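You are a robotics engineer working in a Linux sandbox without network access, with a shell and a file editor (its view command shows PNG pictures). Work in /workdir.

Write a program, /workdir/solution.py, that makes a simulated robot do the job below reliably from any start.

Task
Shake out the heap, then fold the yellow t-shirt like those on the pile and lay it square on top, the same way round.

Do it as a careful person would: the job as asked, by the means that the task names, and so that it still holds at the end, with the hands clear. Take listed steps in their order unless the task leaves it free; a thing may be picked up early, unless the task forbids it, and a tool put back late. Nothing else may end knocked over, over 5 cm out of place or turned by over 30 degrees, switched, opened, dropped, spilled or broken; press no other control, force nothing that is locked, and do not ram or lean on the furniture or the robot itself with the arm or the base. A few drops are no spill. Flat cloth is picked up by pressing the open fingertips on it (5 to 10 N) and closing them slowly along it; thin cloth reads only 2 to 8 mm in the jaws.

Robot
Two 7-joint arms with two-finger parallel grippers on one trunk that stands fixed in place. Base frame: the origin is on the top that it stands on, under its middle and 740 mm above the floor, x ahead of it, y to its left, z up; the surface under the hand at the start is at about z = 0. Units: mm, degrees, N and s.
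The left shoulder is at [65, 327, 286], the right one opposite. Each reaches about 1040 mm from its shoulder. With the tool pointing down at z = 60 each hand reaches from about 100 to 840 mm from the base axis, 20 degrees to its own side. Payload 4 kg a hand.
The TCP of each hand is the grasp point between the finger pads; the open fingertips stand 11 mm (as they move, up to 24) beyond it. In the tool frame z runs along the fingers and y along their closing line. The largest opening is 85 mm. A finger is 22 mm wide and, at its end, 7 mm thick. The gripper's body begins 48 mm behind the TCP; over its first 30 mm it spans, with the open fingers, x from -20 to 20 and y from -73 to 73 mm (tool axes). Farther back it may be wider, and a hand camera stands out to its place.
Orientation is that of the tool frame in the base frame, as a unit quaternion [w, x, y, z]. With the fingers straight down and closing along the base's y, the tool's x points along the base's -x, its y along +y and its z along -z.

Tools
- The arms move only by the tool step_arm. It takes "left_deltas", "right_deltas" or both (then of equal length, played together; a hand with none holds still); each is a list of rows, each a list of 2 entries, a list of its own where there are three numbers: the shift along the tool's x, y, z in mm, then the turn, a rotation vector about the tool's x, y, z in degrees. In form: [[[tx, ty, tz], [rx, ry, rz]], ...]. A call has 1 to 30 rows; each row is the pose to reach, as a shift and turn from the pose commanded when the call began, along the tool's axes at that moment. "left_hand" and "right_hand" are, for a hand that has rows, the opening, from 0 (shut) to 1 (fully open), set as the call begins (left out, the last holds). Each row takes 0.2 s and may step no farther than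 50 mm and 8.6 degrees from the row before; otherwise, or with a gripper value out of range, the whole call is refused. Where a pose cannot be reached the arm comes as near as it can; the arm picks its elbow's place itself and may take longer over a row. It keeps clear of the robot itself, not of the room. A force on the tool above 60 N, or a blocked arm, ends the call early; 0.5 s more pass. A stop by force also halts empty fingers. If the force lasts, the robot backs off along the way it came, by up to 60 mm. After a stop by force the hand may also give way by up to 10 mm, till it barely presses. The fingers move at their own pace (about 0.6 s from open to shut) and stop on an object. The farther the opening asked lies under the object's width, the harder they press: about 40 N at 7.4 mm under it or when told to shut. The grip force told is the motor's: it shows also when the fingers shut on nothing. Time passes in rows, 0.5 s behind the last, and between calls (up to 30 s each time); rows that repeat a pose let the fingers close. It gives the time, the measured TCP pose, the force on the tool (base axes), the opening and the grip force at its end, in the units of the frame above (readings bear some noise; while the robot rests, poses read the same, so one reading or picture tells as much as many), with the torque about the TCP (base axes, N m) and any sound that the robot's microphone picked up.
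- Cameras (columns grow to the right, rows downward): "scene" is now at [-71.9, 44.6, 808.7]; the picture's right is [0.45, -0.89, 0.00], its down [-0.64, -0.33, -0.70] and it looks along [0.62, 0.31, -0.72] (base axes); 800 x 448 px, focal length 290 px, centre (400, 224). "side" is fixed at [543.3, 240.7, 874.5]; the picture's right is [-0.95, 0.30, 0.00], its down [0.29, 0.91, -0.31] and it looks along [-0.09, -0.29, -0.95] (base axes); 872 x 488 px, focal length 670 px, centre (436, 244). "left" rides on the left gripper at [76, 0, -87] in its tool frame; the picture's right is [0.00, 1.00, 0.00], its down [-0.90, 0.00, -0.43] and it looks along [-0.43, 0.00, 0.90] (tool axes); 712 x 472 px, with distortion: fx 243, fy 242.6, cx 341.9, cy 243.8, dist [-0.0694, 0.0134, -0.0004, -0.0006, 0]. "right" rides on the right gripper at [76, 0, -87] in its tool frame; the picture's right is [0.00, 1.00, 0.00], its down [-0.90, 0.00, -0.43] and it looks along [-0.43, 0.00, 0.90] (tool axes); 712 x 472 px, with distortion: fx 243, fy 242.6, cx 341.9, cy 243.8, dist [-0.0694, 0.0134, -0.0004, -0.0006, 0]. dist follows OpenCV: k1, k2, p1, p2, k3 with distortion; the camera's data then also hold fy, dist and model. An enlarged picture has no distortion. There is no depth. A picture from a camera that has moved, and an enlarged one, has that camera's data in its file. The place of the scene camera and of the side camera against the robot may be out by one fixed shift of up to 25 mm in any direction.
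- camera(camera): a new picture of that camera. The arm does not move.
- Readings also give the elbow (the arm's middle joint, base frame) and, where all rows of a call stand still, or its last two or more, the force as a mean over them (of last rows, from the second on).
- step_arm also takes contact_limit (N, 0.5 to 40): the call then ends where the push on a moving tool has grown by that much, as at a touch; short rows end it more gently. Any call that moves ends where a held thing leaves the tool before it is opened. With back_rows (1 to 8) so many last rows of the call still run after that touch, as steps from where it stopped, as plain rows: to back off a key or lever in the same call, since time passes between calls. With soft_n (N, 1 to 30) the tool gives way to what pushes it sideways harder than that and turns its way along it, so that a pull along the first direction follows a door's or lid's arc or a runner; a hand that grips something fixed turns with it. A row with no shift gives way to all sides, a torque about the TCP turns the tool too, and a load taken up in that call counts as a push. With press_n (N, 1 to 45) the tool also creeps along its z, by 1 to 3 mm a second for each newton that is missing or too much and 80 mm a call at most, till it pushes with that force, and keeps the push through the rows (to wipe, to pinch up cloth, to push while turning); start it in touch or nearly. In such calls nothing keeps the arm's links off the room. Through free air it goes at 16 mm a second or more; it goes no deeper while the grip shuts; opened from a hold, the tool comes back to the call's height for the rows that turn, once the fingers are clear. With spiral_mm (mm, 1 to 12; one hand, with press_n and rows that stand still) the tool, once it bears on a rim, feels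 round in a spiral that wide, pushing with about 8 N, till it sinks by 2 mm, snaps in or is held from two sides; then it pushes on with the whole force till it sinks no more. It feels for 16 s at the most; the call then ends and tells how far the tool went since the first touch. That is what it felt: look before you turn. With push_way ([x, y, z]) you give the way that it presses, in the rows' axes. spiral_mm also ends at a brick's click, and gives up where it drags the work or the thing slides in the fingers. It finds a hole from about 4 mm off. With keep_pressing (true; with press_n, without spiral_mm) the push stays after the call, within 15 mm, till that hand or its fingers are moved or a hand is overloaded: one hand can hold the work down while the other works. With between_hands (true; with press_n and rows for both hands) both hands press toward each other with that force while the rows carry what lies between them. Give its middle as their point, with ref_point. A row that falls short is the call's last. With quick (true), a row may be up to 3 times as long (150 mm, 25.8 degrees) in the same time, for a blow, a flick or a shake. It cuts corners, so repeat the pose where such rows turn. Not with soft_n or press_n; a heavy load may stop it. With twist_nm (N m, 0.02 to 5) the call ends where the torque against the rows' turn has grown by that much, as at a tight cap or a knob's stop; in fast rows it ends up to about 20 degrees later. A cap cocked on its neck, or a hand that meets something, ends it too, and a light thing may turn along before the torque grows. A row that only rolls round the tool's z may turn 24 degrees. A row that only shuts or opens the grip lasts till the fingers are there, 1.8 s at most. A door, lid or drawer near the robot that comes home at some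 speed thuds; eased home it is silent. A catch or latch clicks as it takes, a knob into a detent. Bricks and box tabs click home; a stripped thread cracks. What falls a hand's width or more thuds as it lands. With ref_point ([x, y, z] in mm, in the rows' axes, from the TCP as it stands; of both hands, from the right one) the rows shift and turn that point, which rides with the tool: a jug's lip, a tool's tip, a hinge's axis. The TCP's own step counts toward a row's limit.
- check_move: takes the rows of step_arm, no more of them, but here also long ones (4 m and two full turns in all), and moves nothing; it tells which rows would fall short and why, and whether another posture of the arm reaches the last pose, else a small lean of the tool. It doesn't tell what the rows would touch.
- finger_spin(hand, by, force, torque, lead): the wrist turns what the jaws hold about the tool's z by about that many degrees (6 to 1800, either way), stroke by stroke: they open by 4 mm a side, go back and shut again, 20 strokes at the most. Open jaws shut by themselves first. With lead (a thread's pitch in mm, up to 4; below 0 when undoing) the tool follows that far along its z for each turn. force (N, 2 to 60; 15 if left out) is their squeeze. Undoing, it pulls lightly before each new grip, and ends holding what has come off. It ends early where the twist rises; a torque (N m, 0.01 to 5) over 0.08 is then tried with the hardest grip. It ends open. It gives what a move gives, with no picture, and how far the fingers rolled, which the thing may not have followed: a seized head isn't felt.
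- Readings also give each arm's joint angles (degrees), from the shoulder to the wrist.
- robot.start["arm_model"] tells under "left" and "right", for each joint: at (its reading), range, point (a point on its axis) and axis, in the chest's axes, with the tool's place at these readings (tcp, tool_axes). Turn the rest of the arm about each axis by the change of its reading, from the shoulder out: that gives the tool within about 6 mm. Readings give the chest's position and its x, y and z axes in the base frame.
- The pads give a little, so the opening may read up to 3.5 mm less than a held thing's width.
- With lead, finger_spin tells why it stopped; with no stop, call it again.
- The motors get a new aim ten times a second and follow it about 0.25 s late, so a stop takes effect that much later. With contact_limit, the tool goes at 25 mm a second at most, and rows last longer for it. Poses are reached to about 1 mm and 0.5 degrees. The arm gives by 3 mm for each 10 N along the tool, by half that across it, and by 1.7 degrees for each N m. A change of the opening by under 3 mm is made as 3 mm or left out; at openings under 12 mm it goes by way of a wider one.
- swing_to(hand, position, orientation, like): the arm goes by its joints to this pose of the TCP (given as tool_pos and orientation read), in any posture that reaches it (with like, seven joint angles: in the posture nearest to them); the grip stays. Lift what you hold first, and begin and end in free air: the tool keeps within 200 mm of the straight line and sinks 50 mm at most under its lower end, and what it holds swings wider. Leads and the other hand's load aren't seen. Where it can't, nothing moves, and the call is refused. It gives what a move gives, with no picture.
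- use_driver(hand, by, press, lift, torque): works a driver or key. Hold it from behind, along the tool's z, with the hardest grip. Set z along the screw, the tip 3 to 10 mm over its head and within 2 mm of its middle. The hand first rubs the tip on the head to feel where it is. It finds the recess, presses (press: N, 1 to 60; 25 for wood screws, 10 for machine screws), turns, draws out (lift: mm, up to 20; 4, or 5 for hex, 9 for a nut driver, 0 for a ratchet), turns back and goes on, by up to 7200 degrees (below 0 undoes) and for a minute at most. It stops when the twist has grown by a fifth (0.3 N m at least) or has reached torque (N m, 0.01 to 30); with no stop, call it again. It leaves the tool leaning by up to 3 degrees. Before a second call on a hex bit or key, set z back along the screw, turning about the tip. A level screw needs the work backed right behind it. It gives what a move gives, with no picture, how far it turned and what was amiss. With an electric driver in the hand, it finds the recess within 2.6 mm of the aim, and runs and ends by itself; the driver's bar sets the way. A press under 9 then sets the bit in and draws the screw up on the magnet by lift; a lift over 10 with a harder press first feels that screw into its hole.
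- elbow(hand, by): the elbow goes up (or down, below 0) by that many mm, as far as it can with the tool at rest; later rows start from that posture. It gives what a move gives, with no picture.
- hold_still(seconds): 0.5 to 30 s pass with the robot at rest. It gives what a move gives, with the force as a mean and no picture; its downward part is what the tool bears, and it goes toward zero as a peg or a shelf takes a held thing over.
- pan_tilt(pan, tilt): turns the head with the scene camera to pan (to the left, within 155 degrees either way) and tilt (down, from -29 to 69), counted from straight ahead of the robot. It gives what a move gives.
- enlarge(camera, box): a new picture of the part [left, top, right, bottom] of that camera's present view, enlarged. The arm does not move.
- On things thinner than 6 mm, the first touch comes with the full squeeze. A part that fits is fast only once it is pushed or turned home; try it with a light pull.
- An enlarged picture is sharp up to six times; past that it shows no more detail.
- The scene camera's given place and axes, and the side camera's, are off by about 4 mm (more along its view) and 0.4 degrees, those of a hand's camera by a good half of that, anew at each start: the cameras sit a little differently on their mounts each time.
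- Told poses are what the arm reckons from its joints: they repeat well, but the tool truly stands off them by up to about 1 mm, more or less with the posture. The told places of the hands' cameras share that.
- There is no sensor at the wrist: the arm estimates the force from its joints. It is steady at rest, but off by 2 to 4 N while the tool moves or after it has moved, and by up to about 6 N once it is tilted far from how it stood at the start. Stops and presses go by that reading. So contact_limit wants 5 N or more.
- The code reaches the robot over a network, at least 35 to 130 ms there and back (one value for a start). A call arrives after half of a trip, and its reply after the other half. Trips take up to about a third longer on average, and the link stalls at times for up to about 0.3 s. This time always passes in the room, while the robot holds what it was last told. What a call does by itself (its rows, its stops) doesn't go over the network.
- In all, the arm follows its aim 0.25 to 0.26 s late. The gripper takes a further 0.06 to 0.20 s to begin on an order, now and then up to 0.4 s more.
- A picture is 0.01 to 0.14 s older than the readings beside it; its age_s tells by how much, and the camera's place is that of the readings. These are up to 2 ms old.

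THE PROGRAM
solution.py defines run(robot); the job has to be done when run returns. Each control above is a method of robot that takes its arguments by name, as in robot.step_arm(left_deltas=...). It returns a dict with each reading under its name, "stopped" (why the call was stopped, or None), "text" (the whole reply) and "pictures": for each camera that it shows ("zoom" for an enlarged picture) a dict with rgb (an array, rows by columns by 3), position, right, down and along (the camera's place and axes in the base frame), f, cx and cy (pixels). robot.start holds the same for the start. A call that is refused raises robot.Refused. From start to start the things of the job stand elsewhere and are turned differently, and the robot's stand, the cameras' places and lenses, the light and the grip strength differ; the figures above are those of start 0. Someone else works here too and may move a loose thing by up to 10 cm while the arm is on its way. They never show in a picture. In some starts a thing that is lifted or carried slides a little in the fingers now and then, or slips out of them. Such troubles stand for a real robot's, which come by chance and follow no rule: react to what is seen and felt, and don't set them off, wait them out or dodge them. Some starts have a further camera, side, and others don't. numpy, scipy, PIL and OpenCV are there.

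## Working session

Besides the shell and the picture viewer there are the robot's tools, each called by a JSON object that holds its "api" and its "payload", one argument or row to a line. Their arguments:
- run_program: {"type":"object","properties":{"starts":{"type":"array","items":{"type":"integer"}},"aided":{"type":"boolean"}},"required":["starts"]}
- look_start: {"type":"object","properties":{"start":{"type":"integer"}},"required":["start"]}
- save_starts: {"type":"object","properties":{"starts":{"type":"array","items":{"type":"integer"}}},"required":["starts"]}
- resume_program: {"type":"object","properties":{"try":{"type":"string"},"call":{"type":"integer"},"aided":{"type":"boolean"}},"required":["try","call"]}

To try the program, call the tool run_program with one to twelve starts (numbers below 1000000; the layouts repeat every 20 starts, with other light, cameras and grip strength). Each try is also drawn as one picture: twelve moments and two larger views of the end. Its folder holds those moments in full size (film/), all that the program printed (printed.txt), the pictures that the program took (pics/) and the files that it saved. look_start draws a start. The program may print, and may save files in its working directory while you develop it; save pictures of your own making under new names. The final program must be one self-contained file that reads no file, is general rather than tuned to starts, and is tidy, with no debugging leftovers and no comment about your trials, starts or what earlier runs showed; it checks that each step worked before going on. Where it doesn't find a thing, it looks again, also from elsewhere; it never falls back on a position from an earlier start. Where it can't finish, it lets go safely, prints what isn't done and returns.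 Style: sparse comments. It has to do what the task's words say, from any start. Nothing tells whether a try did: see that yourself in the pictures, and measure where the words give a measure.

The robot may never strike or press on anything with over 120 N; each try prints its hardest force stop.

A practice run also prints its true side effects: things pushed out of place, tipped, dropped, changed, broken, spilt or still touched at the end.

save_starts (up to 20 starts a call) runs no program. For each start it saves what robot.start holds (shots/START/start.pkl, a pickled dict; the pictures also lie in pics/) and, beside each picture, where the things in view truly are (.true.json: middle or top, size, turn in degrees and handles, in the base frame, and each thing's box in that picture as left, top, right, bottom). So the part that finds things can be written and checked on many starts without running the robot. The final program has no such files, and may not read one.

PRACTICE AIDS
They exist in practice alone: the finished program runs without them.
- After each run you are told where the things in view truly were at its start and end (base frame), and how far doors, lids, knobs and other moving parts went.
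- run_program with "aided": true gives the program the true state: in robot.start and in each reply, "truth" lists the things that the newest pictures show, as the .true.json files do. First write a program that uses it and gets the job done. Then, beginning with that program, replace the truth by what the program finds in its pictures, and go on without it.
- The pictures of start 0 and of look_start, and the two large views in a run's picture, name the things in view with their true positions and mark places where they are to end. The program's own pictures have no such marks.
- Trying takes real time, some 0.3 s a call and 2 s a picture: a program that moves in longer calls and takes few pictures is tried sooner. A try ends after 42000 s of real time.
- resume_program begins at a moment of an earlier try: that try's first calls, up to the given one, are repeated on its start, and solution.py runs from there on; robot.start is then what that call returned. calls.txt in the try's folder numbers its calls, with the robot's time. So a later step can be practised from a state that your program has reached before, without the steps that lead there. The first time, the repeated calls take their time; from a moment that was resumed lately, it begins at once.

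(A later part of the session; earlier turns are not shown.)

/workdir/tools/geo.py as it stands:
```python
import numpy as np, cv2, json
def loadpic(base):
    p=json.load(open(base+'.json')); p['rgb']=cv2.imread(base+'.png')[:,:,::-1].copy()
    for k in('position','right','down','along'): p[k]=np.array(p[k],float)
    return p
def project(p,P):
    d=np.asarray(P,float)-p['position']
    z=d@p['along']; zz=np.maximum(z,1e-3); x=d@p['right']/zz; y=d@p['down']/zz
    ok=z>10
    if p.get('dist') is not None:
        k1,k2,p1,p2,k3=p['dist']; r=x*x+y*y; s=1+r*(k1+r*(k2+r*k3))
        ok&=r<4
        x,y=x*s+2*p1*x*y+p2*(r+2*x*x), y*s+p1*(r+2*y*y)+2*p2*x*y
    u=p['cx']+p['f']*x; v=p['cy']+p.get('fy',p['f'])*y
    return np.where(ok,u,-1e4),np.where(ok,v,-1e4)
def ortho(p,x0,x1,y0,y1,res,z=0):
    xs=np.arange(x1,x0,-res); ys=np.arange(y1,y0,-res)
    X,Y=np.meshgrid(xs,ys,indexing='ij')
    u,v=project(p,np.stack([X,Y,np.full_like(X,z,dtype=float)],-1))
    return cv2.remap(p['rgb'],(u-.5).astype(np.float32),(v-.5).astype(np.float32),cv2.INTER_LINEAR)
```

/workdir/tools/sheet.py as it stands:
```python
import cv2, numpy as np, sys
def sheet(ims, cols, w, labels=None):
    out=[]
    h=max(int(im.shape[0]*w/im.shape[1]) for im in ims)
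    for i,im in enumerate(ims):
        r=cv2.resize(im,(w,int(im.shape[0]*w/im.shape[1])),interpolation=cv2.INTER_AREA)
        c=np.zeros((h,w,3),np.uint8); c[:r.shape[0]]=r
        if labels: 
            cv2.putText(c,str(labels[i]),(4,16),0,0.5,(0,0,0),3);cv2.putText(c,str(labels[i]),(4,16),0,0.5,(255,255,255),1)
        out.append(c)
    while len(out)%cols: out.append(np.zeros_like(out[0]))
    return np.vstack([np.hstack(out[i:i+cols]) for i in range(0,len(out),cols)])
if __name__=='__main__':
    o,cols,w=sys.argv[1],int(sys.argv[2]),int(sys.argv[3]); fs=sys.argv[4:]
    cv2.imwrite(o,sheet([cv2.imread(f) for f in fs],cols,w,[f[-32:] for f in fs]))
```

```bash
cd /workdir && ls runs/011_start100 && for s in 100 101 103 105 106 109; do echo "=== $s"; grep -v '^  #' runs/011_start$s/log.txt | cut -c1-230; done
```

```text
calls.txt
film
film.png
log.txt
pics
printed.txt
sight01.png
sight02.png
sight03.png
sight04.png
sight05.png
sight06.png
solution.py
=== 100
pile [333. 368.] 147 [197. 222.] 42.0 table [658. 274. 664. 526.] 45.0
   sight 1 [418. -17.]
   sight 2 [361. -99.]
plan ends 1.4 [ 270. -110.] 25 1.0
span 475
   sight 3 [415. -42.]
   ink 6
shirt fit 0.82 [159.  37.] [-117.  430.] up True [-155.   21.] [-110.   21.] [155.  21.]e
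   waist [False, False] [0.4, 0.1, 0.01, 0.0, 0.7, 1.0, 0.17, 0.93]
   pairs 6.8[155.  21.][-155.   21.]1 11.9[155.  21.][-110.   21.]1 20.6[155.  21.][-155.   21.]0 25.4[155.  21.][-110.   21.]0
LOST a hand did not get there
   sight 4 [329. -78.]
   sight 5 [533.  70.]
plan ends 1.4 [ 270. -110.] 25 1.0
span 494
LOST a hand did not get there
   sight 6 [418. -17.]
LOST a hand did not get there
LOST a hand did not get there
LOST a hand did not get there
LOST a hand did not get there
LOST a hand did not get there
LOST a hand did not get there
LOST a hand did not get there
LOST a hand did not get there
LOST a hand did not get there
LOST a hand did not get there
LOST a hand did not get there
LOST a hand did not get there
LOST a hand did not get there
LOST a hand did not get there
LOST a hand did not get there
LOST a hand did not get there
LOST a hand did not get there
LOST a hand did not get there
LOST a hand did not get there
LOST a hand did not get there
LOST a hand did not get there
LOST a hand did not get there
LOST a hand did not get there
LOST a hand did not get there
LOST a hand did not get there
LOST a hand did not get there
LOST a hand did not get there
LOST a hand did not get there
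LOST a hand did not get there
LOST a hand did not get there
LOST a hand did not get there
LOST a hand did not get there
LOST a hand did not get there
LOST a hand did not get there
LOST a hand did not get there
LOST a hand did not get there
LOST a hand did not get there
LOST a hand did not get there
LOST a hand did not get there
LOST a hand did not get there
LOST a hand did not get there
LOST a hand did not get there
LOST a hand did not get there
LOST a hand did not get there
LOST a hand did not get there
LOST a hand did not get there
LOST a hand did not get there
LOST a hand did not get there
LOST a hand did not get there
LOST a hand did not get there
LOST a hand did not get there
LOST a hand did not get there
LOST a hand did not get there
LOST a hand did not get there
LOST a hand did not get there
LOST a hand did not get there
LOST a hand did not get there
LOST a hand did not get there
LOST a hand did not get there
LOST a hand did not get there
LOST a hand did not get there
LOST a hand did not get there
LOST a hand did not get there
LOST a hand did not get there
LOST a hand did not get there
LOST a hand did not get there
LOST a hand did not get there
LOST a hand did not get there
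LOST a hand did not get there
LOST a hand did not get there
LOST a hand did not get there
LOST a hand did not get there
LOST a hand did not get there
=== 101
pile [358. 418.] 139 [206. 230.] 26.0 table [758. 320. 544. 478.] 45.0
   sight 1 [378.  13.]
   sight 2 [341. -59.]
plan ends 3.2 [350. 150.] -40 1.0
span 477
   sight 3 [473.  47.]
   ink 1020
shirt fit 0.89 [171. 406.] [-159.   67.] up True [-135.  421.] [-72. 442.] [-155.   21.]e
   waist [False, False] [0.46, 0.0, 0.0, 0.0, 0.17, 1.0, 0.72, 0.8]
   pairs
   sight 4 [498. 103.]
plan ends 3.2 [350. 150.] -40 1.0
span 483
   sight 5 [473.  47.]
   ink 937
shirt fit 0.9 [195. 394.] [-159.   91.] up True [-245.  361.] [-72. 442.] [245. 361.]e
   waist [False, False] [0.45, 0.0, 0.0, 0.0, 0.13, 0.66, 0.72, 1.0]
   pairs 8.7[245. 361.][-245.  361.]1 18.5[245. 361.][-72. 442.]1 22.9[245. 361.][-245.  361.]0 29.7[245. 361.][-72. 442.]0
span 430
   sight 6 [422. 101.]
   ink 1895
shirt fit 0.79 [195. 394.] [-159.  115.] up False [245. 361.]e
   sight 7 [341. -59.]
plan ends 3.2 [350. 150.] -40 1.0
span 448
LOST the cloth slipped out
   sight 8 [378.  13.]
   sight 9 [341. -59.]
plan ends 3.2 [350. 150.] -40 1.0
LOST the cloth slipped out
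=== 103
pile [273. 415.] 116 [195. 220.] 40.0 table [712. 418. 612. 380.] 45.0
   sight 1 [319.  59.]
   sight 2 [297.  44.]
plan ends 2.9 [340. 300.] -25 1.0
span 530
   sight 3 [485. 232.]
   ink 1344
shirt fit 0.95 [219. 379.] [-159.   19.] up True [-245.  361.] [135. 421.] [-135.  421.] [-195.  390.] [ 72. 442.] [-72. 442.] [245. 361.]e
   waist [False, False] [0.32, 0.0, 0.0, 0.0, 1.0, 0.0, 0.0, 0.97]
   pairs 12.7[135. 421.][-135.  421.]1 14.1[135. 421.][-245.  361.]1 15.0[135. 421.][-195.  390.]1 17.1[ 72. 442.][-245.  361.]1 18.3[ 72. 442.][-195.  390.]1
span 270
   sight 4 [419. 151.]
   ink 1976
shirt fit 0.94 [147. 418.] [-93. 439.] up True [155.  21.] [-155.   21.] [110.  21.] [-110.   21.] [155.  75.]
   waist [True, True] [0.01, 0.01, 0.01, 1.0, 0.02, 0.0, 0.34, 1.0]
   halve 1.5 14.2 14.4
span 280
pile now [270. 419.] 115.9 [202. 228.] 30.0
   sight 5 [354.  94.]
   ink 1741
   halved [324. -18.] 70 astray [ 3. 11. 28.] ends 1 239 mark [-28.  57.] [0.65, 0.1]
   ink 1741
shirt fit 0.92 [159. 229.] [-159.  235.] up True [245. 361.]
   waist [False, False] [0.43, 0.03, 0.0, 0.06, 0.0, 0.92, 0.0, 0.65]
   pairs
   sight 6 [297.  44.]
plan ends 2.9 [340. 300.] -25 1.0
span 508
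   sight 7 [485. 232.]
   ink 1492
shirt fit 0.96 [243. 367.] [-159.   19.] up True [-245.  361.] [-135.  421.] [-195.  390.] [-72. 442.] [-155.   21.]e
   waist [False, False] [0.27, 0.0, 0.0, 0.0, 1.0, 0.0, 0.0, 0.57]
   pairs 32.0[-155.   21.][-245.  361.]1 42.3[-245.  361.][-155.   21.]1 55.0[-245.  361.][-155.   21.]0 72.1[-155.   21.][-245.  361.]0
span 416
   sight 8 [419.  54.]
   ink 2078
shirt fit 0.96 [153.  19.] [219. 379.] up True [-155.   21.] [-110.   21.] [-155.   75.] [155.  21.]e
   waist [True, True] [0.01, 0.01, 0.0, 0.0, 0.98, 0.79, 0.0, 1.0]
   pairs 39.0[-155.   21.][155.  21.]1 43.2[-110.   21.][155.  21.]1 45.0[155.  21.][-155.   75.]1 46.2[-155.   75.][155.  21.]1 53.0[155.  21.][-155.   21.]1
LOST a hand did not get there
   sight 9 [320.  34.]
   sight 10 [297.  44.]
LOST a hand did not get there
=== 105
pile [219. 148.] 127 [204. 228.] 30.0 table [458. 268. 604. 530.] 45.0
   sight 1 [453. -54.]
   sight 2 [ 334. -226.]
plan ends 11.5 [280.  30.] -30 1.0
span 475
   sight 3 [419. -50.]
   ink 27
shirt fit 0.98 [240. 346.] [-243.  352.] up False [110.  21.] [-155.   75.] [-245.  361.]e
   waist [False, True] [0.21, 0.0, 0.0, 0.38, 1.0, 0.0, 0.0, 0.74]
   pairs 18.5[110.  21.][-155.   75.]1 48.9[110.  21.][-155.   75.]0 50.5[-245.  361.][-155.   75.]1 59.8[-155.   75.][-245.  361.]1 60.1[-245.  361.][-155.   75.]0
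span 270
   sight 4 [429. -89.]
   ink 1853
shirt fit 0.91 [129.  19.] [-159.   43.] up True [245. 361.] [195. 390.] [155.  21.]e
   waist [True, True] [0.01, 0.05, 0.0, 0.0, 0.96, 0.85, 0.0, 0.05]
   pairs 61.2[155.  21.][245. 361.]1 67.0[155.  21.][245. 361.]0
span 323
LOST a hand did not get there
   sight 5 [453. -54.]
   sight 6 [ 334. -226.]
plan ends 11.5 [280.  30.] -30 1.0
span 436
   sight 7 [419. -50.]
   ink 178
shirt fit 0.95 [159. 181.] [-213.  382.] up True [-155.   21.] [-110.   21.] [-155.   75.] [-245.  361.]e
   waist [False, False] [0.39, 0.02, 0.0, 0.0, 0.94, 0.53, 0.0, 0.51]
   pairs 41.2[-245.  361.][-155.   21.]1 46.0[-110.   21.][-245.  361.]1 46.9[-155.   21.][-245.  361.]1 47.6[-245.  361.][-155.   75.]1 47.6[-155.   75.][-245.  361.]1
span 433
   sight 8 [ 469. -106.]
   ink 564
shirt fit 0.93 [123. 430.] [153.  19.] up True [-135.  421.] [-195.  390.] [ 72. 442.] [155.  21.]e
   waist [False, True] [0.08, 0.01, 0.0, 0.0, 0.62, 0.62, 0.25, 0.67]
   pairs 30.8[ 72. 442.][-195.  390.]1 39.5[ 72. 442.][-195.  390.]0
span 272
   sight 9 [414. -64.]
   ink 2044
=== 106
pile [ 583. -189.] 54 [201. 225.] 36.0 table [518. 684. 280. 764.] 45.0
   sight 1 [368.  93.]
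   sight 2 [289. -70.]
plan ends 3.6 [240. 120.] -20 1.0
span 447
   sight 3 [390.  65.]
   ink 1139
shirt fit 0.84 [219. 379.] [-159.  115.] up False [245. 361.]e
   waist [False, False] [0.47, 0.12, 0.0, 0.83, 0.06, 0.06, 0.77, 0.32]
   pairs
   sight 4 [289. -70.]
plan ends 3.6 [240. 120.] -20 1.0
span 499
   sight 5 [390.  65.]
   ink 1553
shirt fit 0.96 [219. 379.] [-159.   19.] up True [-245.  361.] [135. 421.] [-135.  421.] [-195.  390.] [ 72. 442.] [-72. 442.] [245. 361.]e [-155.   21.]e
   waist [False, False] [0.32, 0.0, 0.0, 0.0, 1.0, 1.0, 0.0, 1.0]
   pairs 9.9[135. 421.][-135.  421.]1 12.1[245. 361.][-245.  361.]1 16.5[135. 421.][-195.  390.]1 19.0[245. 361.][-135.  421.]1 19.8[245. 361.][-195.  390.]1
span 270
   sight 6 [ 422. -128.]
   ink 258
shirt fit 0.87 [123. 430.] [-117.  430.] up True [155.  21.] [110.  21.] [-110.   21.] [155.  75.]
   waist [True, True] [0.02, 0.05, 0.03, 1.0, 0.0, 0.0, 1.0, 0.96]
   pairs 13.4[155.  21.][-110.   21.]1 18.8[155.  75.][-110.   21.]1 34.9[155.  21.][-110.   21.]0 41.3[155.  75.][-110.   21.]0
span 265
   sight 7 [ 486. -140.]
   ink 382
shirt fit 0.77 [129.  19.] [-159.   19.] up True [135. 421.] [ 72. 442.] [155.  75.] [155.  21.]e [-155.   21.]e
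   sight 8 [289. -70.]
plan ends 3.6 [240. 120.] -20 1.0
span 530
   sight 9 [390.  65.]
   ink 1531
=== 109
pile [323. 515.] 130 [195. 218.] 40 table [760. 416. 600. 386.] 45.0
   sight 1 [363. 116.]
   sight 2 [301.  31.]
plan ends 3.5 [370. 330.] -25 1.0
span 472
   sight 3 [515. 262.]
   ink 934
shirt fit 0.9 [243. 367.] [-159.  115.] up True [-245.  361.] [135. 421.] [-195.  390.] [ 72. 442.] [245. 361.]e
   waist [False, False] [0.4, 0.0, 0.0, 0.0, 0.23, 0.28, 0.47, 0.84]
   pairs 11.8[245. 361.][-245.  361.]1 11.9[135. 421.][-245.  361.]1 13.4[135. 421.][-195.  390.]1 15.4[245. 361.][-195.  390.]1 15.6[ 72. 442.][-245.  361.]1
span 504
   sight 4 [410. 220.]
   ink 1791
shirt fit 0.96 [219. 379.] [-243.  352.] up True [155.  21.] [-155.   21.] [110.  21.] [-110.   21.] [-155.   75.]
   waist [True, True] [0.15, 0.0, 0.0, 0.64, 1.0, 0.0, 0.0, 1.0]
   halve 0.0 6.6 10.6
span 280
pile now [319. 523.] 134.4 [204. 230.] 26.0
   sight 5 [362. 111.]
   ink 2047
   halved [312.   5.] 64 astray [ 4. 13. 39.] ends 2 241 mark [-7. 63.] [0.59, 0.15]
   stack 5.3/1/49 10.8/-1/64 10.8/-1/-116 11.3/1/49 16.0/1/-131 16.8/-1/64 16.8/-1/-116 22.0/1/-131
stack [-15.  -6.] 0.9 [214. 241.] 54.0
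```

View /workdir/runs/011_start109/film.png

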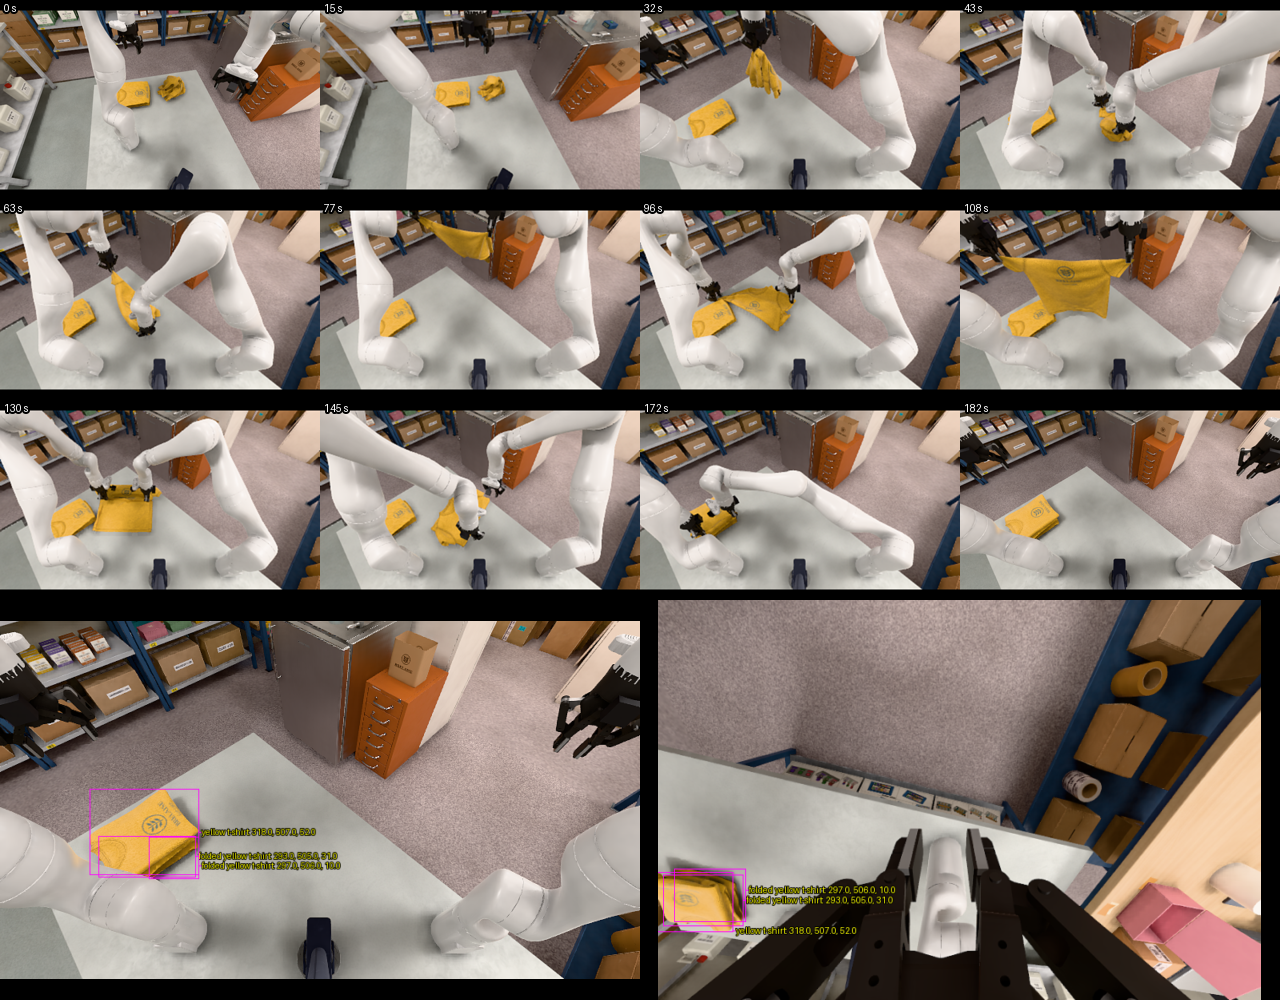

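```bash
cd /workdir && for s in 100 103 105; do echo "=== $s"; grep -n -B3 'LOST' runs/011_start$s/log.txt | grep -v ' camera ' | head -24 | cut -c1-330; done; echo; tail -42 runs/011_start109/log.txt | grep -v ' camera ' | cut -c1-260
```

```text
=== 100
65-   pairs 6.8[155.  21.][-155.   21.]1 11.9[155.  21.][-110.   21.]1 20.6[155.  21.][-155.   21.]0 25.4[155.  21.][-110.   21.]0
66-  #56 t=91.0 take_pair/pinch 3 L[150.  98. 264.] F[-1.  2.  0.] w44.1 q[ 73.  -2.   9. 117.  -4.  70. -40.] R[465. -23. 264.] F[-1.  0. -2.] w44.7 q[-110.  -46. -104.   74.  -45.   91.  -22.]  
67-  #57 t=96.1 take_pair/pinch 6 L[148.  99. 198.] F[0. 1. 2.] w44.1 q[170. -20.  92. 127.  17.  58. -67.] R[465. -24. 176.] F[-1. -2. -1.] w44.7 q[-110.  -50. -110.   84.  -47.   79.  -19.]  NOTE ['left hand out of reach, approached as far as the arm can: row 2 (row 2: the arm would meet the other arm; short by 24.0 mm and 0.0
68:LOST a hand did not get there
--
102-  #87 t=144.1 spread_by_ends/spread 3 L[527. 283. 383.] F[-2.  0. -1.] w3.6 q[ 152.  -30.  121.   67.   25.   97. -121.] R[ 730. -168.  382.] F[-1.  0. -2.] w4.8 q[  2.  52. -64.  27.  55.  96.  70.]  
103-  #88 t=147.2 spread_by_ends/spread 13 L[252. 149. 109.] F[-0.  2. -1.] w3.6 q[ 175.  -23.  124.  137.   34.   35. -176.] R[ 453. -290.  101.] F[ 1. -1. -1.] w4.8 q[-37.  50. -69. 112.  55.  60.  40.]  NOTE ['left hand out of reach, approached as far as the arm can: row 10 (row 10: joint 1, 7 at its end (1 is at the shoulder
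105:LOST a hand did not get there
--
122-  #105 t=169.8 shake_out/release 3 R[ 245. -139.  224.] F[-1.  0. -1.] w36.3 q[-27.   8. -78. 122.   9.  57. -21.]  
123-  #106 t=173.2 shake_out/take_tail 17 L[510.  65. 320.] F[ 2.  1. -3.] w5.1 q[175. -50.  95.  66.  51. 101. -90.] R[ 318. -481.  405.] F[ 0.  1. -1.] w84.9 q[-56.  -1. -25.  90.  -1.  92.   1.]  NOTE ['left hand out of reach, approached as far as the arm can: row 7 (row 7: joint 1 at its end (1 is at the shoulder); short by 
125:LOST a hand did not get there
126-  #108 t=174.3 shake_out/take_tail 6 L[507.  63. 322.] F[ 0.  2. -3.] w5.1 q[175. -50.  95.  66.  51. 101. -91.] R[ 320. -479.  404.] F[-0.  1. -1.] w84.9 q[-56.  -1. -25.  90.  -0.  91.   1.]  NOTE ['left hand out of reach, approached as far as the arm can: row 2 (row 2: joint 1 at its end (1 is at the shoulder); short by 5
128:LOST a hand did not get there
129-  #110 t=175.4 shake_out/take_tail 6 L[504.  61. 324.] F[ 1.  2. -3.] w5.1 q[176. -49.  95.  67.  51. 101. -92.] R[ 320. -481.  404.] F[-1.  2. -1.] w84.9 q[-56.  -1. -25.  90.  -0.  91.   2.]  NOTE ['left hand out of reach, approached as far as the arm can: row 2 (row 2: joint 1 at its end (1 is at the shoulder); short by 5
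131:LOST a hand did not get there
132-  #112 t=176.5 shake_out/take_tail 6 L[502.  60. 326.] F[-0.  2. -3.] w5.1 q[175. -49.  94.  67.  50. 101. -92.] R[ 320. -480.  404.] F[-0.  1. -1.] w84.9 q[-56.  -2. -25.  90.  -1.  91.   2.]  NOTE ['left hand out of reach, approached as far as the arm can: row 2 (row 2: joint 1 at its end (1 is at the shoulder); short by 5
134:LOST a hand did not get there
135-  #114 t=177.7 shake_out/take_tail 6 L[500.  59. 328.] F[-0.  2. -2.] w5.1 q[176. -49.  94.  67.  50. 101. -93.] R[ 319. -480.  404.] F[ 0.  1. -2.] w84.9 q[-56.  -1. -25.  90.  -0.  91.   1.]  NOTE ['left hand out of reach, approached as far as the arm can: row 2 (row 2: joint 1 at its end (1 is at the shoulder); short by 5
137:LOST a hand did not get there
138-  #116 t=178.8 shake_out/take_tail 6 L[496.  57. 329.] F[ 0.  2. -1.] w5.1 q[175. -48.  95.  68.  49. 100. -93.] R[ 320. -481.  404.] F[ 0.  2. -1.] w84.9 q[-56.  -1. -25.  90.  -0.  91.   1.]  NOTE ['left hand out of reach, approached as far as the arm can: row 2 (row 2: joint 1 at its end (1 is at the shoulder); short by 5
140:LOST a hand did not get there
141-  #118 t=179.9 shake_out/take_tail 6 L[494.  55. 331.] F[ 1.  1. -2.] w5.1 q[176. -48.  95.  68.  49. 100. -94.] R[ 319. -480.  404.] F[ 1.  2. -2.] w84.9 q[-56.  -1. -25.  90.  -0.  91.   1.]  NOTE ['left hand out of reach, approached as far as the arm can: row 2 (row 2: joint 1 at its end (1 is at the shoulder); short by 5
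143:LOST a hand did not get there
=== 103
176-   waist [True, True] [0.01, 0.01, 0.0, 0.0, 0.98, 0.79, 0.0, 1.0]
177-   pairs 39.0[-155.   21.][155.  21.]1 43.2[-110.   21.][155.  21.]1 45.0[155.  21.][-155.   75.]1 46.2[-155.   75.][155.  21.]1 53.0[155.  21.][-155.   21.]1
178-  #139 t=232.6 take_pair/pinch 5 L[380. 229. 362.] F[0. 0. 1.] w44.5 q[ 16.   1.  -2.  96.  -0.  80. -10.] R[272.  -6. 364.] F[-0.  0. -0.] w43.9 q[175. -21.  96.  90.  23.  85. -51.]  NOTE ['right hand out of reach, approached as far as the arm can: row 2 (row 2: joint 1 at its end (1 is at the shoulder); short by 8.0 mm an
179:LOST a hand did not get there
--
200-   sight 10 [297.  44.]
201-  #159 t=257.5 take_tail/pinch 2 R[237. -13. 261.] F[ 0. -0. -0.] w46.1 q[175. -25.  93. 110.  30.  67. -37.]  NOTE ['right hand out of reach, approached as far as the arm can: row 1 (row 1: joint 1 at its end (1 is at the shoulder); short by 38.0 mm and 6.0 degrees)']
202:LOST a hand did not get there
=== 105
97-  #81 t=136.8 spread/stretch 6 L[ 286. -121.  574.] F[ 3. -2.  1.] w2.4 q[ 56.  21. -17.  34.   9. 106. -52.] R[ 606. -218.  573.] F[-5. -1. -2.] w2.8 q[ 25.  26.  40.  29. -26. 105. -18.] STOP stopped in row 1 (left hand): the force on the tool changed by as much as was asked; the commanded pose now lies on the row's line, a
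98-span 323
99-  #82 t=137.6 advance/spread 4 L[ 274. -165.  567.] F[ 2. -1.  0.] w2.4 q[ 61.  25. -17.  30.  11. 105. -55.] R[ 589. -277.  564.] F[-4.  1. -3.] w2.8 q[ 20.  24.  40.  33. -25. 106. -12.]  NOTE ['left hand out of reach, approached as far as the arm can: row 1 (row 1: the arm would meet the other arm; short by 17.0 mm and 1.0
100:LOST a hand did not get there

  #82 t=138.4 halve/spread 3 L[315. 343. 275.] F[ 0. -1. -3.] w3.5 q[-38.  -5. -31. 116.  -3.  68.  32.] R[565. 220. 274.] F[ 1. -2. -0.] w3.2 q[ 41.  57. -31.  28.  28.  82. 100.]  
  #83 t=141.2 halve/spread 9 L[194.  78.  34.] F[ 0.  4. -1.] w3.5 q[ 51.  31. -14. 136.  28.  16. -66.] R[447. -40.  36.] F[ 2. -0.  3.] w3.2 q[ 19.  47. -29.  98.  31.  42.  92.]  
  #85 t=142.6 spread/release 1 L[193.  79.  33.] F[ 1.  1. -3.] w36.8 q[ 51.  31. -14. 136.  28.  15. -66.] R[446. -39.  33.] F[ 1. -2.  2.] w36.0 q[ 19.  48. -28.  97.  31.  43.  92.]  
  #86 t=144.6 spread/release 3 L[175.  42. 127.] F[-0.  0. -3.] w36.8 q[ 46.  19. -27. 126.  14.  38. -58.] R[431. -77. 128.] F[ 1. -1.  0.] w36.0 q[ 11.  36. -35. 100.  26.  52.  98.]  
  #87 t=147.7 measure_pile/view_pile 12 L[323. 408. 363.] F[-2.  2. -3.] w85.1 q[  3. -11.  16. 106.   3.  79.  -4.] R[ 321. -482.  402.] F[ 1. -1.  1.] w36.0 q[-27.  -2.   3.  91.   0.  91.   0.]  
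  #89 t=149.8 measure_pile/view_pile 3 L[221. 551. 364.] F[ 1.  2. -2.] w85.1 q[-12. -13.  31. 106.   8.  80. -12.] R[ 319. -480.  404.] F[ 2. -1.  1.] w36.0 q[-27.  -2.   3.  91.   0.  91.   0.]  
pile now [319. 523.] 134.4 [204. 230.] 26.0
  #91 t=152.4 look/view 5 L[297. 260. 425.] F[ 0.  2. -3.] w85.1 q[ 13. -14.  -2.  97.  -1.  90.   1.] R[317. -68. 426.] F[ 0. -1.  1.] w85.1 q[ 11.   5. -38.  81.   3.  89.  -3.]  
   sight 5 [362. 111.]
   ink 2047
   halved [312.   5.] 64 astray [ 4. 13. 39.] ends 2 241 mark [-7. 63.] [0.59, 0.15]
   stack 5.3/1/49 10.8/-1/64 10.8/-1/-116 11.3/1/49 16.0/1/-131 16.8/-1/64 16.8/-1/-116 22.0/1/-131
  #94 check {'stopped': None, 'text': 'every row is in reach', 'every row is in reach': '', 'truth': [{'name': 'yellow t-shirt', 'centre': [362.0, 107.0, 7.0], 'corners': [[567.0, 134.0, 12.0], [263.0, 285.0, 9.0], [154.0, 87.0, 16.0], [470.0, -68.0, 1.0]], 't
  #95 t=155.7 stack/pinch 5 L[297. 228. 264.] F[-1.  1. -2.] w38.4 q[  6.  -1.  -9. 117.  -7.  68. -61.] R[221.  75. 264.] F[ 2. -2.  0.] w38.1 q[ 38.  26. -46.  90.  19.  73. -23.]  
  #96 t=157.5 stack/pinch 6 L[298. 229.  31.] F[-1.  2. -0.] w38.4 q[  7.  32. -10. 138.  -8.  14. -56.] R[220.  74.  31.] F[ 1. -1.  2.] w38.1 q[ 47.  45. -32. 108.  38.  38. -38.]  
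  #97 t=158.5 stack/pinch 2 L[298. 229.  28.] F[-1.  2.  5.] w38.4 q[  8.  32.  -9. 139.  -9.  13. -57.] R[222.  75.  29.] F[ 0. -1.  2.] w38.1 q[ 47.  45. -32. 108.  38.  38. -38.]  
  #98 t=159.9 stack/pinch 3 L[298. 228.  30.] F[2. 4. 8.] w6.1 q[  8.  32.  -9. 138.  -9.  14. -57.] R[222.  75.  29.] F[ 0. -1.  8.] w6.4 q[ 47.  45. -32. 108.  38.  38. -38.]  
  #99 t=160.7 stack/pinch 1 L[297. 230.  35.] F[-0.  1. -3.] w6.1 q[  7.  31.  -9. 138.  -9.  15. -56.] R[221.  73.  34.] F[ 1. -0.  1.] w6.1 q[ 47.  45. -32. 108.  37.  39. -37.]  
  #100 t=162.4 advance/stack 4 L[339. 206. 274.] F[ 1.  0. -3.] w6.1 q[ 19.   2.  -5. 111.   0.  67. -73.] R[266.  52. 274.] F[ 2. -0.  1.] w6.1 q[ 30.  25. -47.  89.  19.  74. -15.]  
  #101 t=166.4 advance/stack 17 L[221. 522. 435.] F[ 3. -0. -2.] w5.1 q[-12. -11.  30.  91.   6.  98. -78.] R[336. 390. 429.] F[ 1. -2.  1.] w4.8 q[ 60.  50. -49.  25.  44.  78.  55.]  
  #104 t=168.7 advance/stack 7 L[364. 664. 284.] F[-0. -1. -2.] w5.1 q[-23.  23.  37.  86. -14.  76. -58.] R[474. 525. 276.] F[ 2. -1. -1.] w4.8 q[ 56.  69. -44.  27.  55.  36.  53.]  
  #107 t=171.5 advance/stack 10 L[212. 514.  74.] F[7. 6. 8.] w5.1 q[-28.  23.  29. 140. -24.  26. -42.] R[326. 386.  75.] F[4. 0. 7.] w4.5 q[ 61.  75. -46.  28.  47.  75.  53.]  
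  #110 t=173.0 stack/release 1 L[208. 512.  71.] F[2. 3. 6.] w29.6 q[-29.  24.  29. 139. -24.  28. -42.] R[323. 384.  69.] F[ 1. -3.  5.] w27.5 q[ 61.  75. -46.  28.  46.  75.  53.]  
  #111 t=174.4 stack/release 3 L[187. 489. 160.] F[ 1.  1. -3.] w28.5 q[-12.  -1.  39. 140.   1.  42. -69.] R[306. 365. 160.] F[ 2. -0.  0.] w27.5 q[ 62.  68. -46.  27.  44.  84.  53.]  
  #112 t=178.0 check_stack/view_pile 11 L[323. 414. 364.] F[-0.  2. -5.] w85.1 q[ 21. -12.  30. 105.   7.  80. -10.] R[ 320. -480.  401.] F[ 1. -0.  0.] w27.5 q[-34.  -2.  -4.  91.  -0.  91.   0.]  
  #114 t=179.4 check_stack/view_pile 3 L[215. 557. 364.] F[-1. -0. -1.] w85.1 q[  4. -17.  43. 106.  14.  81. -19.] R[ 320. -480.  403.] F[ 2. -0.  0.] w27.5 q[-34.  -2.  -4.  91.  -0.  91.   1.]  
stack [-15.  -6.] 0.9 [214. 241.] 54.0
  #116 t=180.9 withdraw 3 L[320. 480. 404.] F[ 0.  3. -3.] w85.1 q[14. -4. 41. 92.  3. 92. -3.]  
  #117 t=181.9 withdraw 2 R[ 320. -480.  405.] F[ 1. -2.  1.] w27.5 q[-34.  -2.  -4.  90.   0.  92.   0.]  
```

```bash
cd /workdir && cat tools/tops.py tools/crop.py tools/env.py
```

```text
"tops.py out run n1,n2 n3,n4 ... : merged top views (x up, y left). options c=x,y h=half r=res z= cols="
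import sys,glob,json,numpy as np,cv2; sys.path[:0]=['/workdir','/workdir/tools']
import solution as S
from sheet import sheet
def pic(run,n):
    f=glob.glob(f'/workdir/runs/{run}/pics/{int(n):03d}_*.png')[0]; p=json.load(open(f[:-4]+'.json'))
    p=p.get('camera_data',p)
    for k in('position','right','down','along'): p[k]=np.array(p[k],float)
    p['rgb']=np.ascontiguousarray(cv2.imread(f)[...,::-1]); p['name']=f.split('/')[-1]; return p
def top(pics,c,h,r,z):
    g=S.Grid(c,h,r); best=np.full(g.xy.shape[:2],np.inf); im=np.zeros(g.xy.shape[:2]+(3,),np.uint8)
    for p in pics:
        rgb,seen=S.look_down(p,g,z); a=S.norm(g.xy-p['position'][:2]); t=seen&(a<best); best[t]=a[t]; im[t]=rgb[t]
    im=np.ascontiguousarray(im[::-1,::-1].transpose(1,0,2)[...,::-1])
    for k in range(-1000,1200,100):
        for j in range(-1000,1200,100):
            cv2.circle(im,(int((c[1]+h-j)/r),int((c[0]+h-k)/r)),1,(255,0,0),-1)
    return im
def pairs(run):
    L=sorted(f.split('/')[-1] for f in glob.glob(f'/workdir/runs/{run}/pics/*.png')); out=[]
    for a,b in zip(L,L[1:]):
        if 'left' in a and 'right' in b and int(b[:3])==int(a[:3])+1 and pic(run,a[:3])['position'][2]>300: out.append((a[:3],b[:3]))
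    return out
if __name__=='__main__':
    o=dict(c='420,30',h=380,r=1.3,z=4,cols=3); ims=[]; lab=[]
    for a in sys.argv[2:]:
        if '=' in a: k,v=a.split('='); o[k]=v; continue
        if '_start' in a: run=a; continue
        for ns in (pairs(run)[2:] if a=='all' else [pairs(run)[int(a)]] if a[0]=='-' else [a.split(',')]):
            ims.append(top([pic(run,n) for n in ns],[float(v) for v in o['c'].split(',')],float(o['h']),float(o['r']),float(o['z']))); lab.append(run[4:]+' '+','.join(ns))
    cv2.imwrite(sys.argv[1],sheet(ims,int(o['cols']),ims[0].shape[1],lab))
"crop.py out run x,y,z half cols n1 n2 ...: crops round a place"
import sys,cv2,numpy as np; sys.path[:0]=['/workdir','/workdir/tools']
import solution as S; from tops import pic; from sheet import sheet
out,run,c,half,cols,*ns=sys.argv[1:]; c=np.array(c.split(','),float); ims=[]
for n in ns:
    if '_start' in n: run=n; continue
    p=pic(run,n); u,v=S.project(p,c); r=float(half)*p['f']/((c-p['position'])@p['along']); k=200/r
    ims.append(cv2.warpAffine(p['rgb'][...,::-1],np.array([[k,0,200-k*u],[0,k,170-k*v]]),(400,340),flags=cv2.INTER_CUBIC))
cv2.imwrite(out,sheet(ims,int(cols),400,[n for n in ns if '_start' not in n]))
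import sys,pickle,json,time,glob,re; sys.path.insert(0,'/workdir/tools')
from sheet import sheet
from geo import loadpic
import os
exec(''.join(open(f'/workdir/src/{f}.py').read() for f in ('head','vision','motion','room','shirt') if os.path.exists(f'/workdir/src/{f}.py')))
np.set_printoptions(precision=0, suppress=True, linewidth=200)
def top(pic,g,z=3):
    rgb,seen=sample(pic,g.at(z)); rgb[~seen]=0; return rgb[:,:,::-1].copy()
```

```bash
cd /workdir && python3 tools/tops.py v/a.png c=430,40 h=400 r=2 cols=4 011_start100 all 011_start101 all 011_start103 all 011_start109 all && python3 tools/tops.py v/b.png c=430,-40 h=400 r=2 cols=4 011_start105 all 011_start106 all; grep 'check {' runs/011_start109/log.txt | cut -c1-2500 | grep -o "'name': 'folded[^}]*" | cut -c1-300
```

```text
(no output)
```

View /workdir/v/a.png

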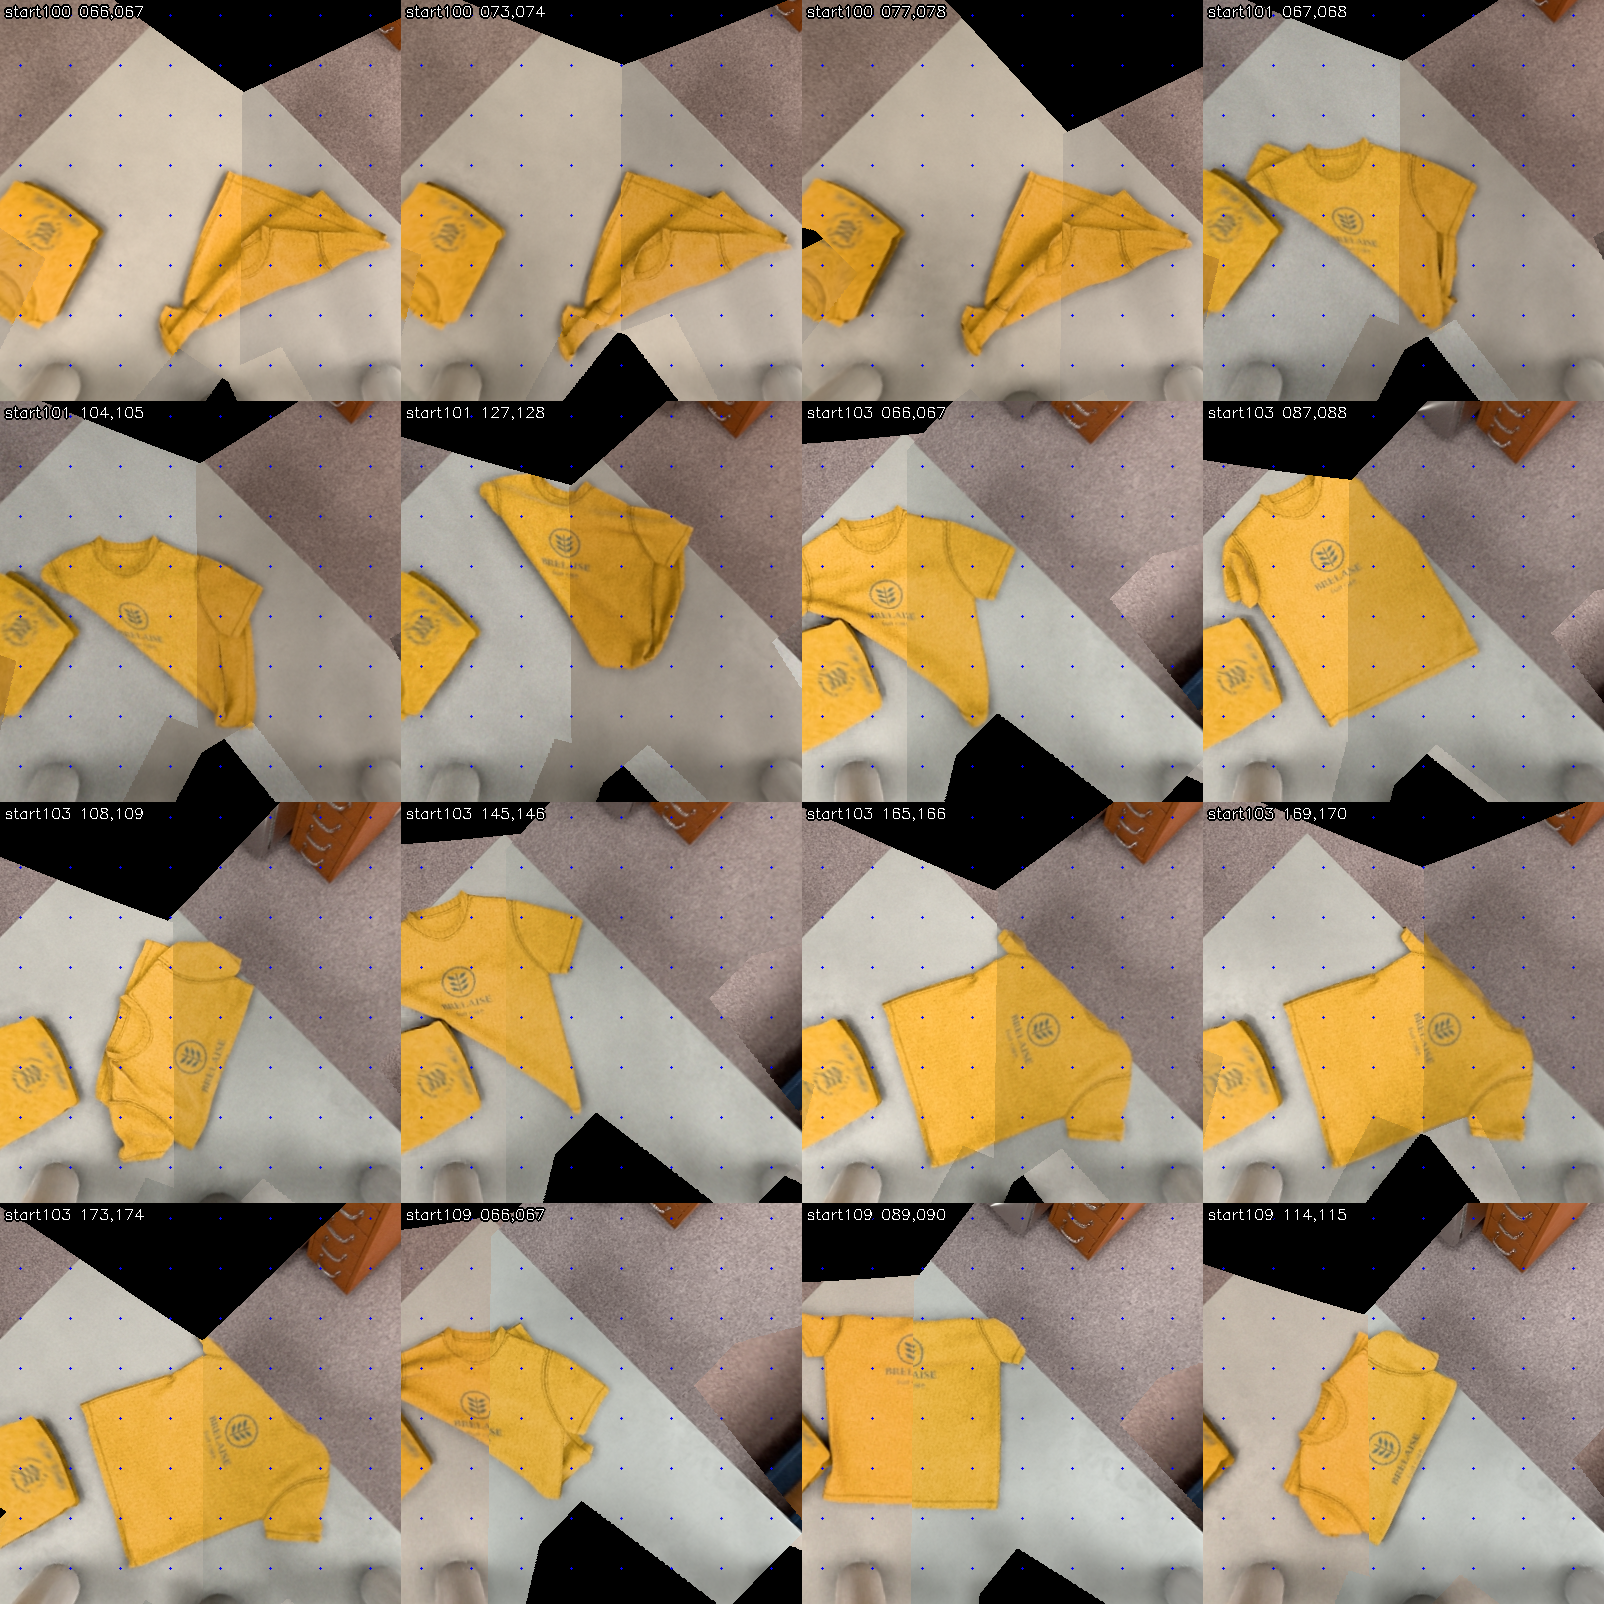

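View /workdir/v/b.png

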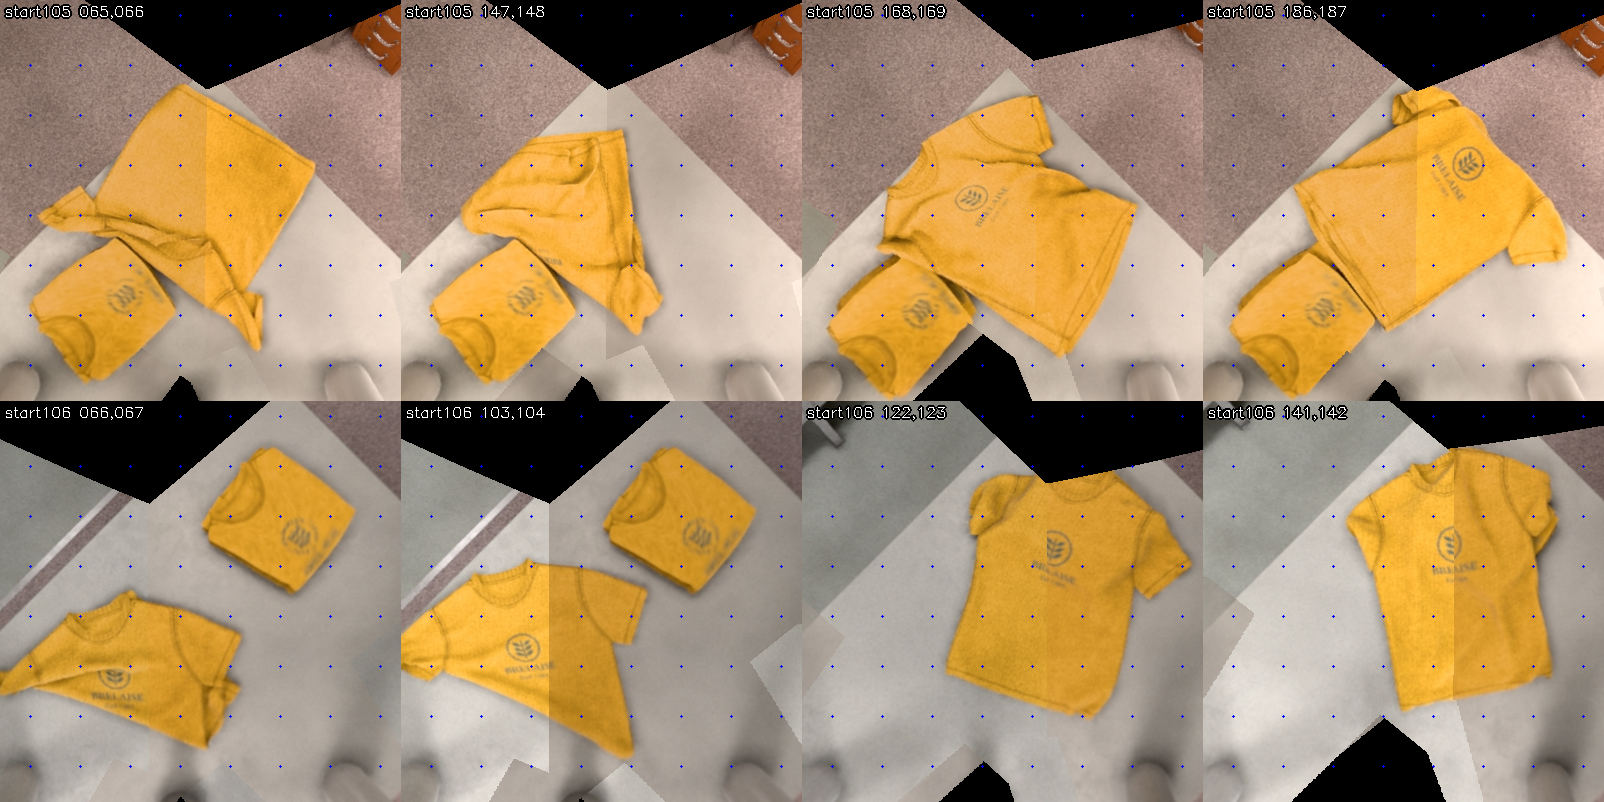

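```bash
cd /workdir && ls runs/011_start109/pics | tail -32 | tr '\n' ' '; grep 'check {' runs/011_start109/log.txt | cut -c200-1500; grep -n 'truth' runs/011_start109/log.txt | tail -12 | cut -c1-250
```

```text
089_left.json 089_left.png 090_right.json 090_right.png 101_side.json 101_side.png 104_side.json 104_side.png 109_left.json 109_left.png 111_left.json 111_left.png 114_left.json 114_left.png 115_right.json 115_right.png 125_side.json 125_side.png 126_left.json 126_left.png 128_side.json 128_side.png 129_left.json 129_left.png 132_side.json 132_side.png 133_left.json 133_left.png 137_left.json 137_left.png 139_left.json 139_left.png 0, 285.0, 9.0], [154.0, 87.0, 16.0], [470.0, -68.0, 1.0]], 'top_z': 34.0, 'own_corners': [[255.0, 281.0, 2.0], [566.0, 132.0, 2.0], [529.0, 30.0, 1.0], [177.0, 181.0, 7.0]], 'lies_open': 0.5, 'neck': [412.0, 220.0, 3.0]}]}
107:  #90 camera left truth [[255, 281, 2], [566, 132, 2], [529, 30, 1], [177, 181, 7]] [412, 220, 3] 0.5 34.0 C [[567, 134, 12], [263, 285, 9], [154, 87, 16], [470, -68, 1]]
110:  #92 camera left truth [[255, 281, 2], [566, 132, 2], [529, 30, 1], [177, 181, 7]] [412, 220, 3] 0.5 34.0 C [[567, 134, 12], [263, 285, 9], [154, 87, 16], [470, -68, 1]]
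111:  #93 camera right truth [[255, 281, 2], [566, 132, 2], [529, 30, 1], [177, 181, 7]] [412, 220, 3] 0.5 34.0 C [[567, 134, 12], [263, 285, 9], [154, 87, 16], [470, -68, 1]]
116:  #94 check {'stopped': None, 'text': 'every row is in reach', 'every row is in reach': '', 'truth': [{'name': 'yellow t-shirt', 'centre': [362.0, 107.0, 7.0], 'corners': [[567.0, 134.0, 12.0], [263.0, 285.0, 9.0], [154.0, 87.0, 16.0], [470.0, -6
124:  #102 camera side truth [[196, 547, 359], [194, 538, 131], [282, 519, 58], [249, 453, 280]] [198, 569, 330] 0.09 428.0 C [[377, 453, 157], [194, 585, 274], [189, 530, 149], [330, 372, 360]]
125:  #103 camera left truth [[196, 547, 359], [195, 539, 131], [287, 523, 59], [249, 454, 280]] [199, 570, 330] 0.1 428.0 C [[380, 455, 157], [195, 586, 275], [190, 532, 149], [330, 372, 360]]
127:  #105 camera side truth [[342, 688, 208], [284, 610, 52], [287, 525, 43], [391, 587, 133]] [343, 706, 179] 0.16 278.0 C [[505, 550, 216], [337, 717, 237], [284, 610, 52], [392, 488, 44]]
128:  #106 camera left truth [[341, 688, 209], [283, 609, 51], [287, 525, 43], [389, 590, 131]] [337, 703, 179] 0.17 277.0 C [[506, 541, 124], [335, 716, 237], [283, 609, 51], [392, 488, 45]]
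130:  #108 camera side truth [[214, 568, 52], [276, 602, 43], [279, 518, 43], [329, 543, 50]] [243, 607, 44] 0.28 76.0 C [[479, 503, 65], [322, 673, 53], [184, 537, 50], [344, 370, 61]]
131:  #109 camera left truth [[214, 568, 52], [276, 602, 43], [279, 518, 43], [329, 543, 50]] [243, 607, 44] 0.28 76.0 C [[479, 503, 65], [322, 673, 53], [184, 537, 50], [344, 370, 60]]
135:  #113 camera left truth [[200, 553, 52], [263, 589, 43], [267, 504, 43], [317, 530, 50]] [229, 593, 45] 0.28 75.0 C [[467, 491, 65], [308, 660, 53], [166, 521, 46], [326, 354, 55]]
137:  #115 camera left truth [[200, 553, 52], [263, 589, 43], [267, 504, 43], [317, 530, 50]] [229, 593, 45] 0.28 75.0 C [[467, 491, 65], [308, 660, 53], [166, 521, 46], [326, 354, 55]]
```

```bash
cd /workdir && python3 tools/crop.py v/a.png 011_start109 315,520,55 230 4 109 111 125 128 132 133 137 139 && python3 tools/crop.py v/b.png 011_start109 370,110,10 260 4 101 104 114 115 011_start103 108 109 && python3 -c "
import cv2,numpy as np
a=cv2.imread('/workdir/v/a.png');b=cv2.imread('/workdir/v/b.png');cv2.imwrite('/workdir/v/a.png',np.vstack([a,b]))"
```

```text
(no output)
```

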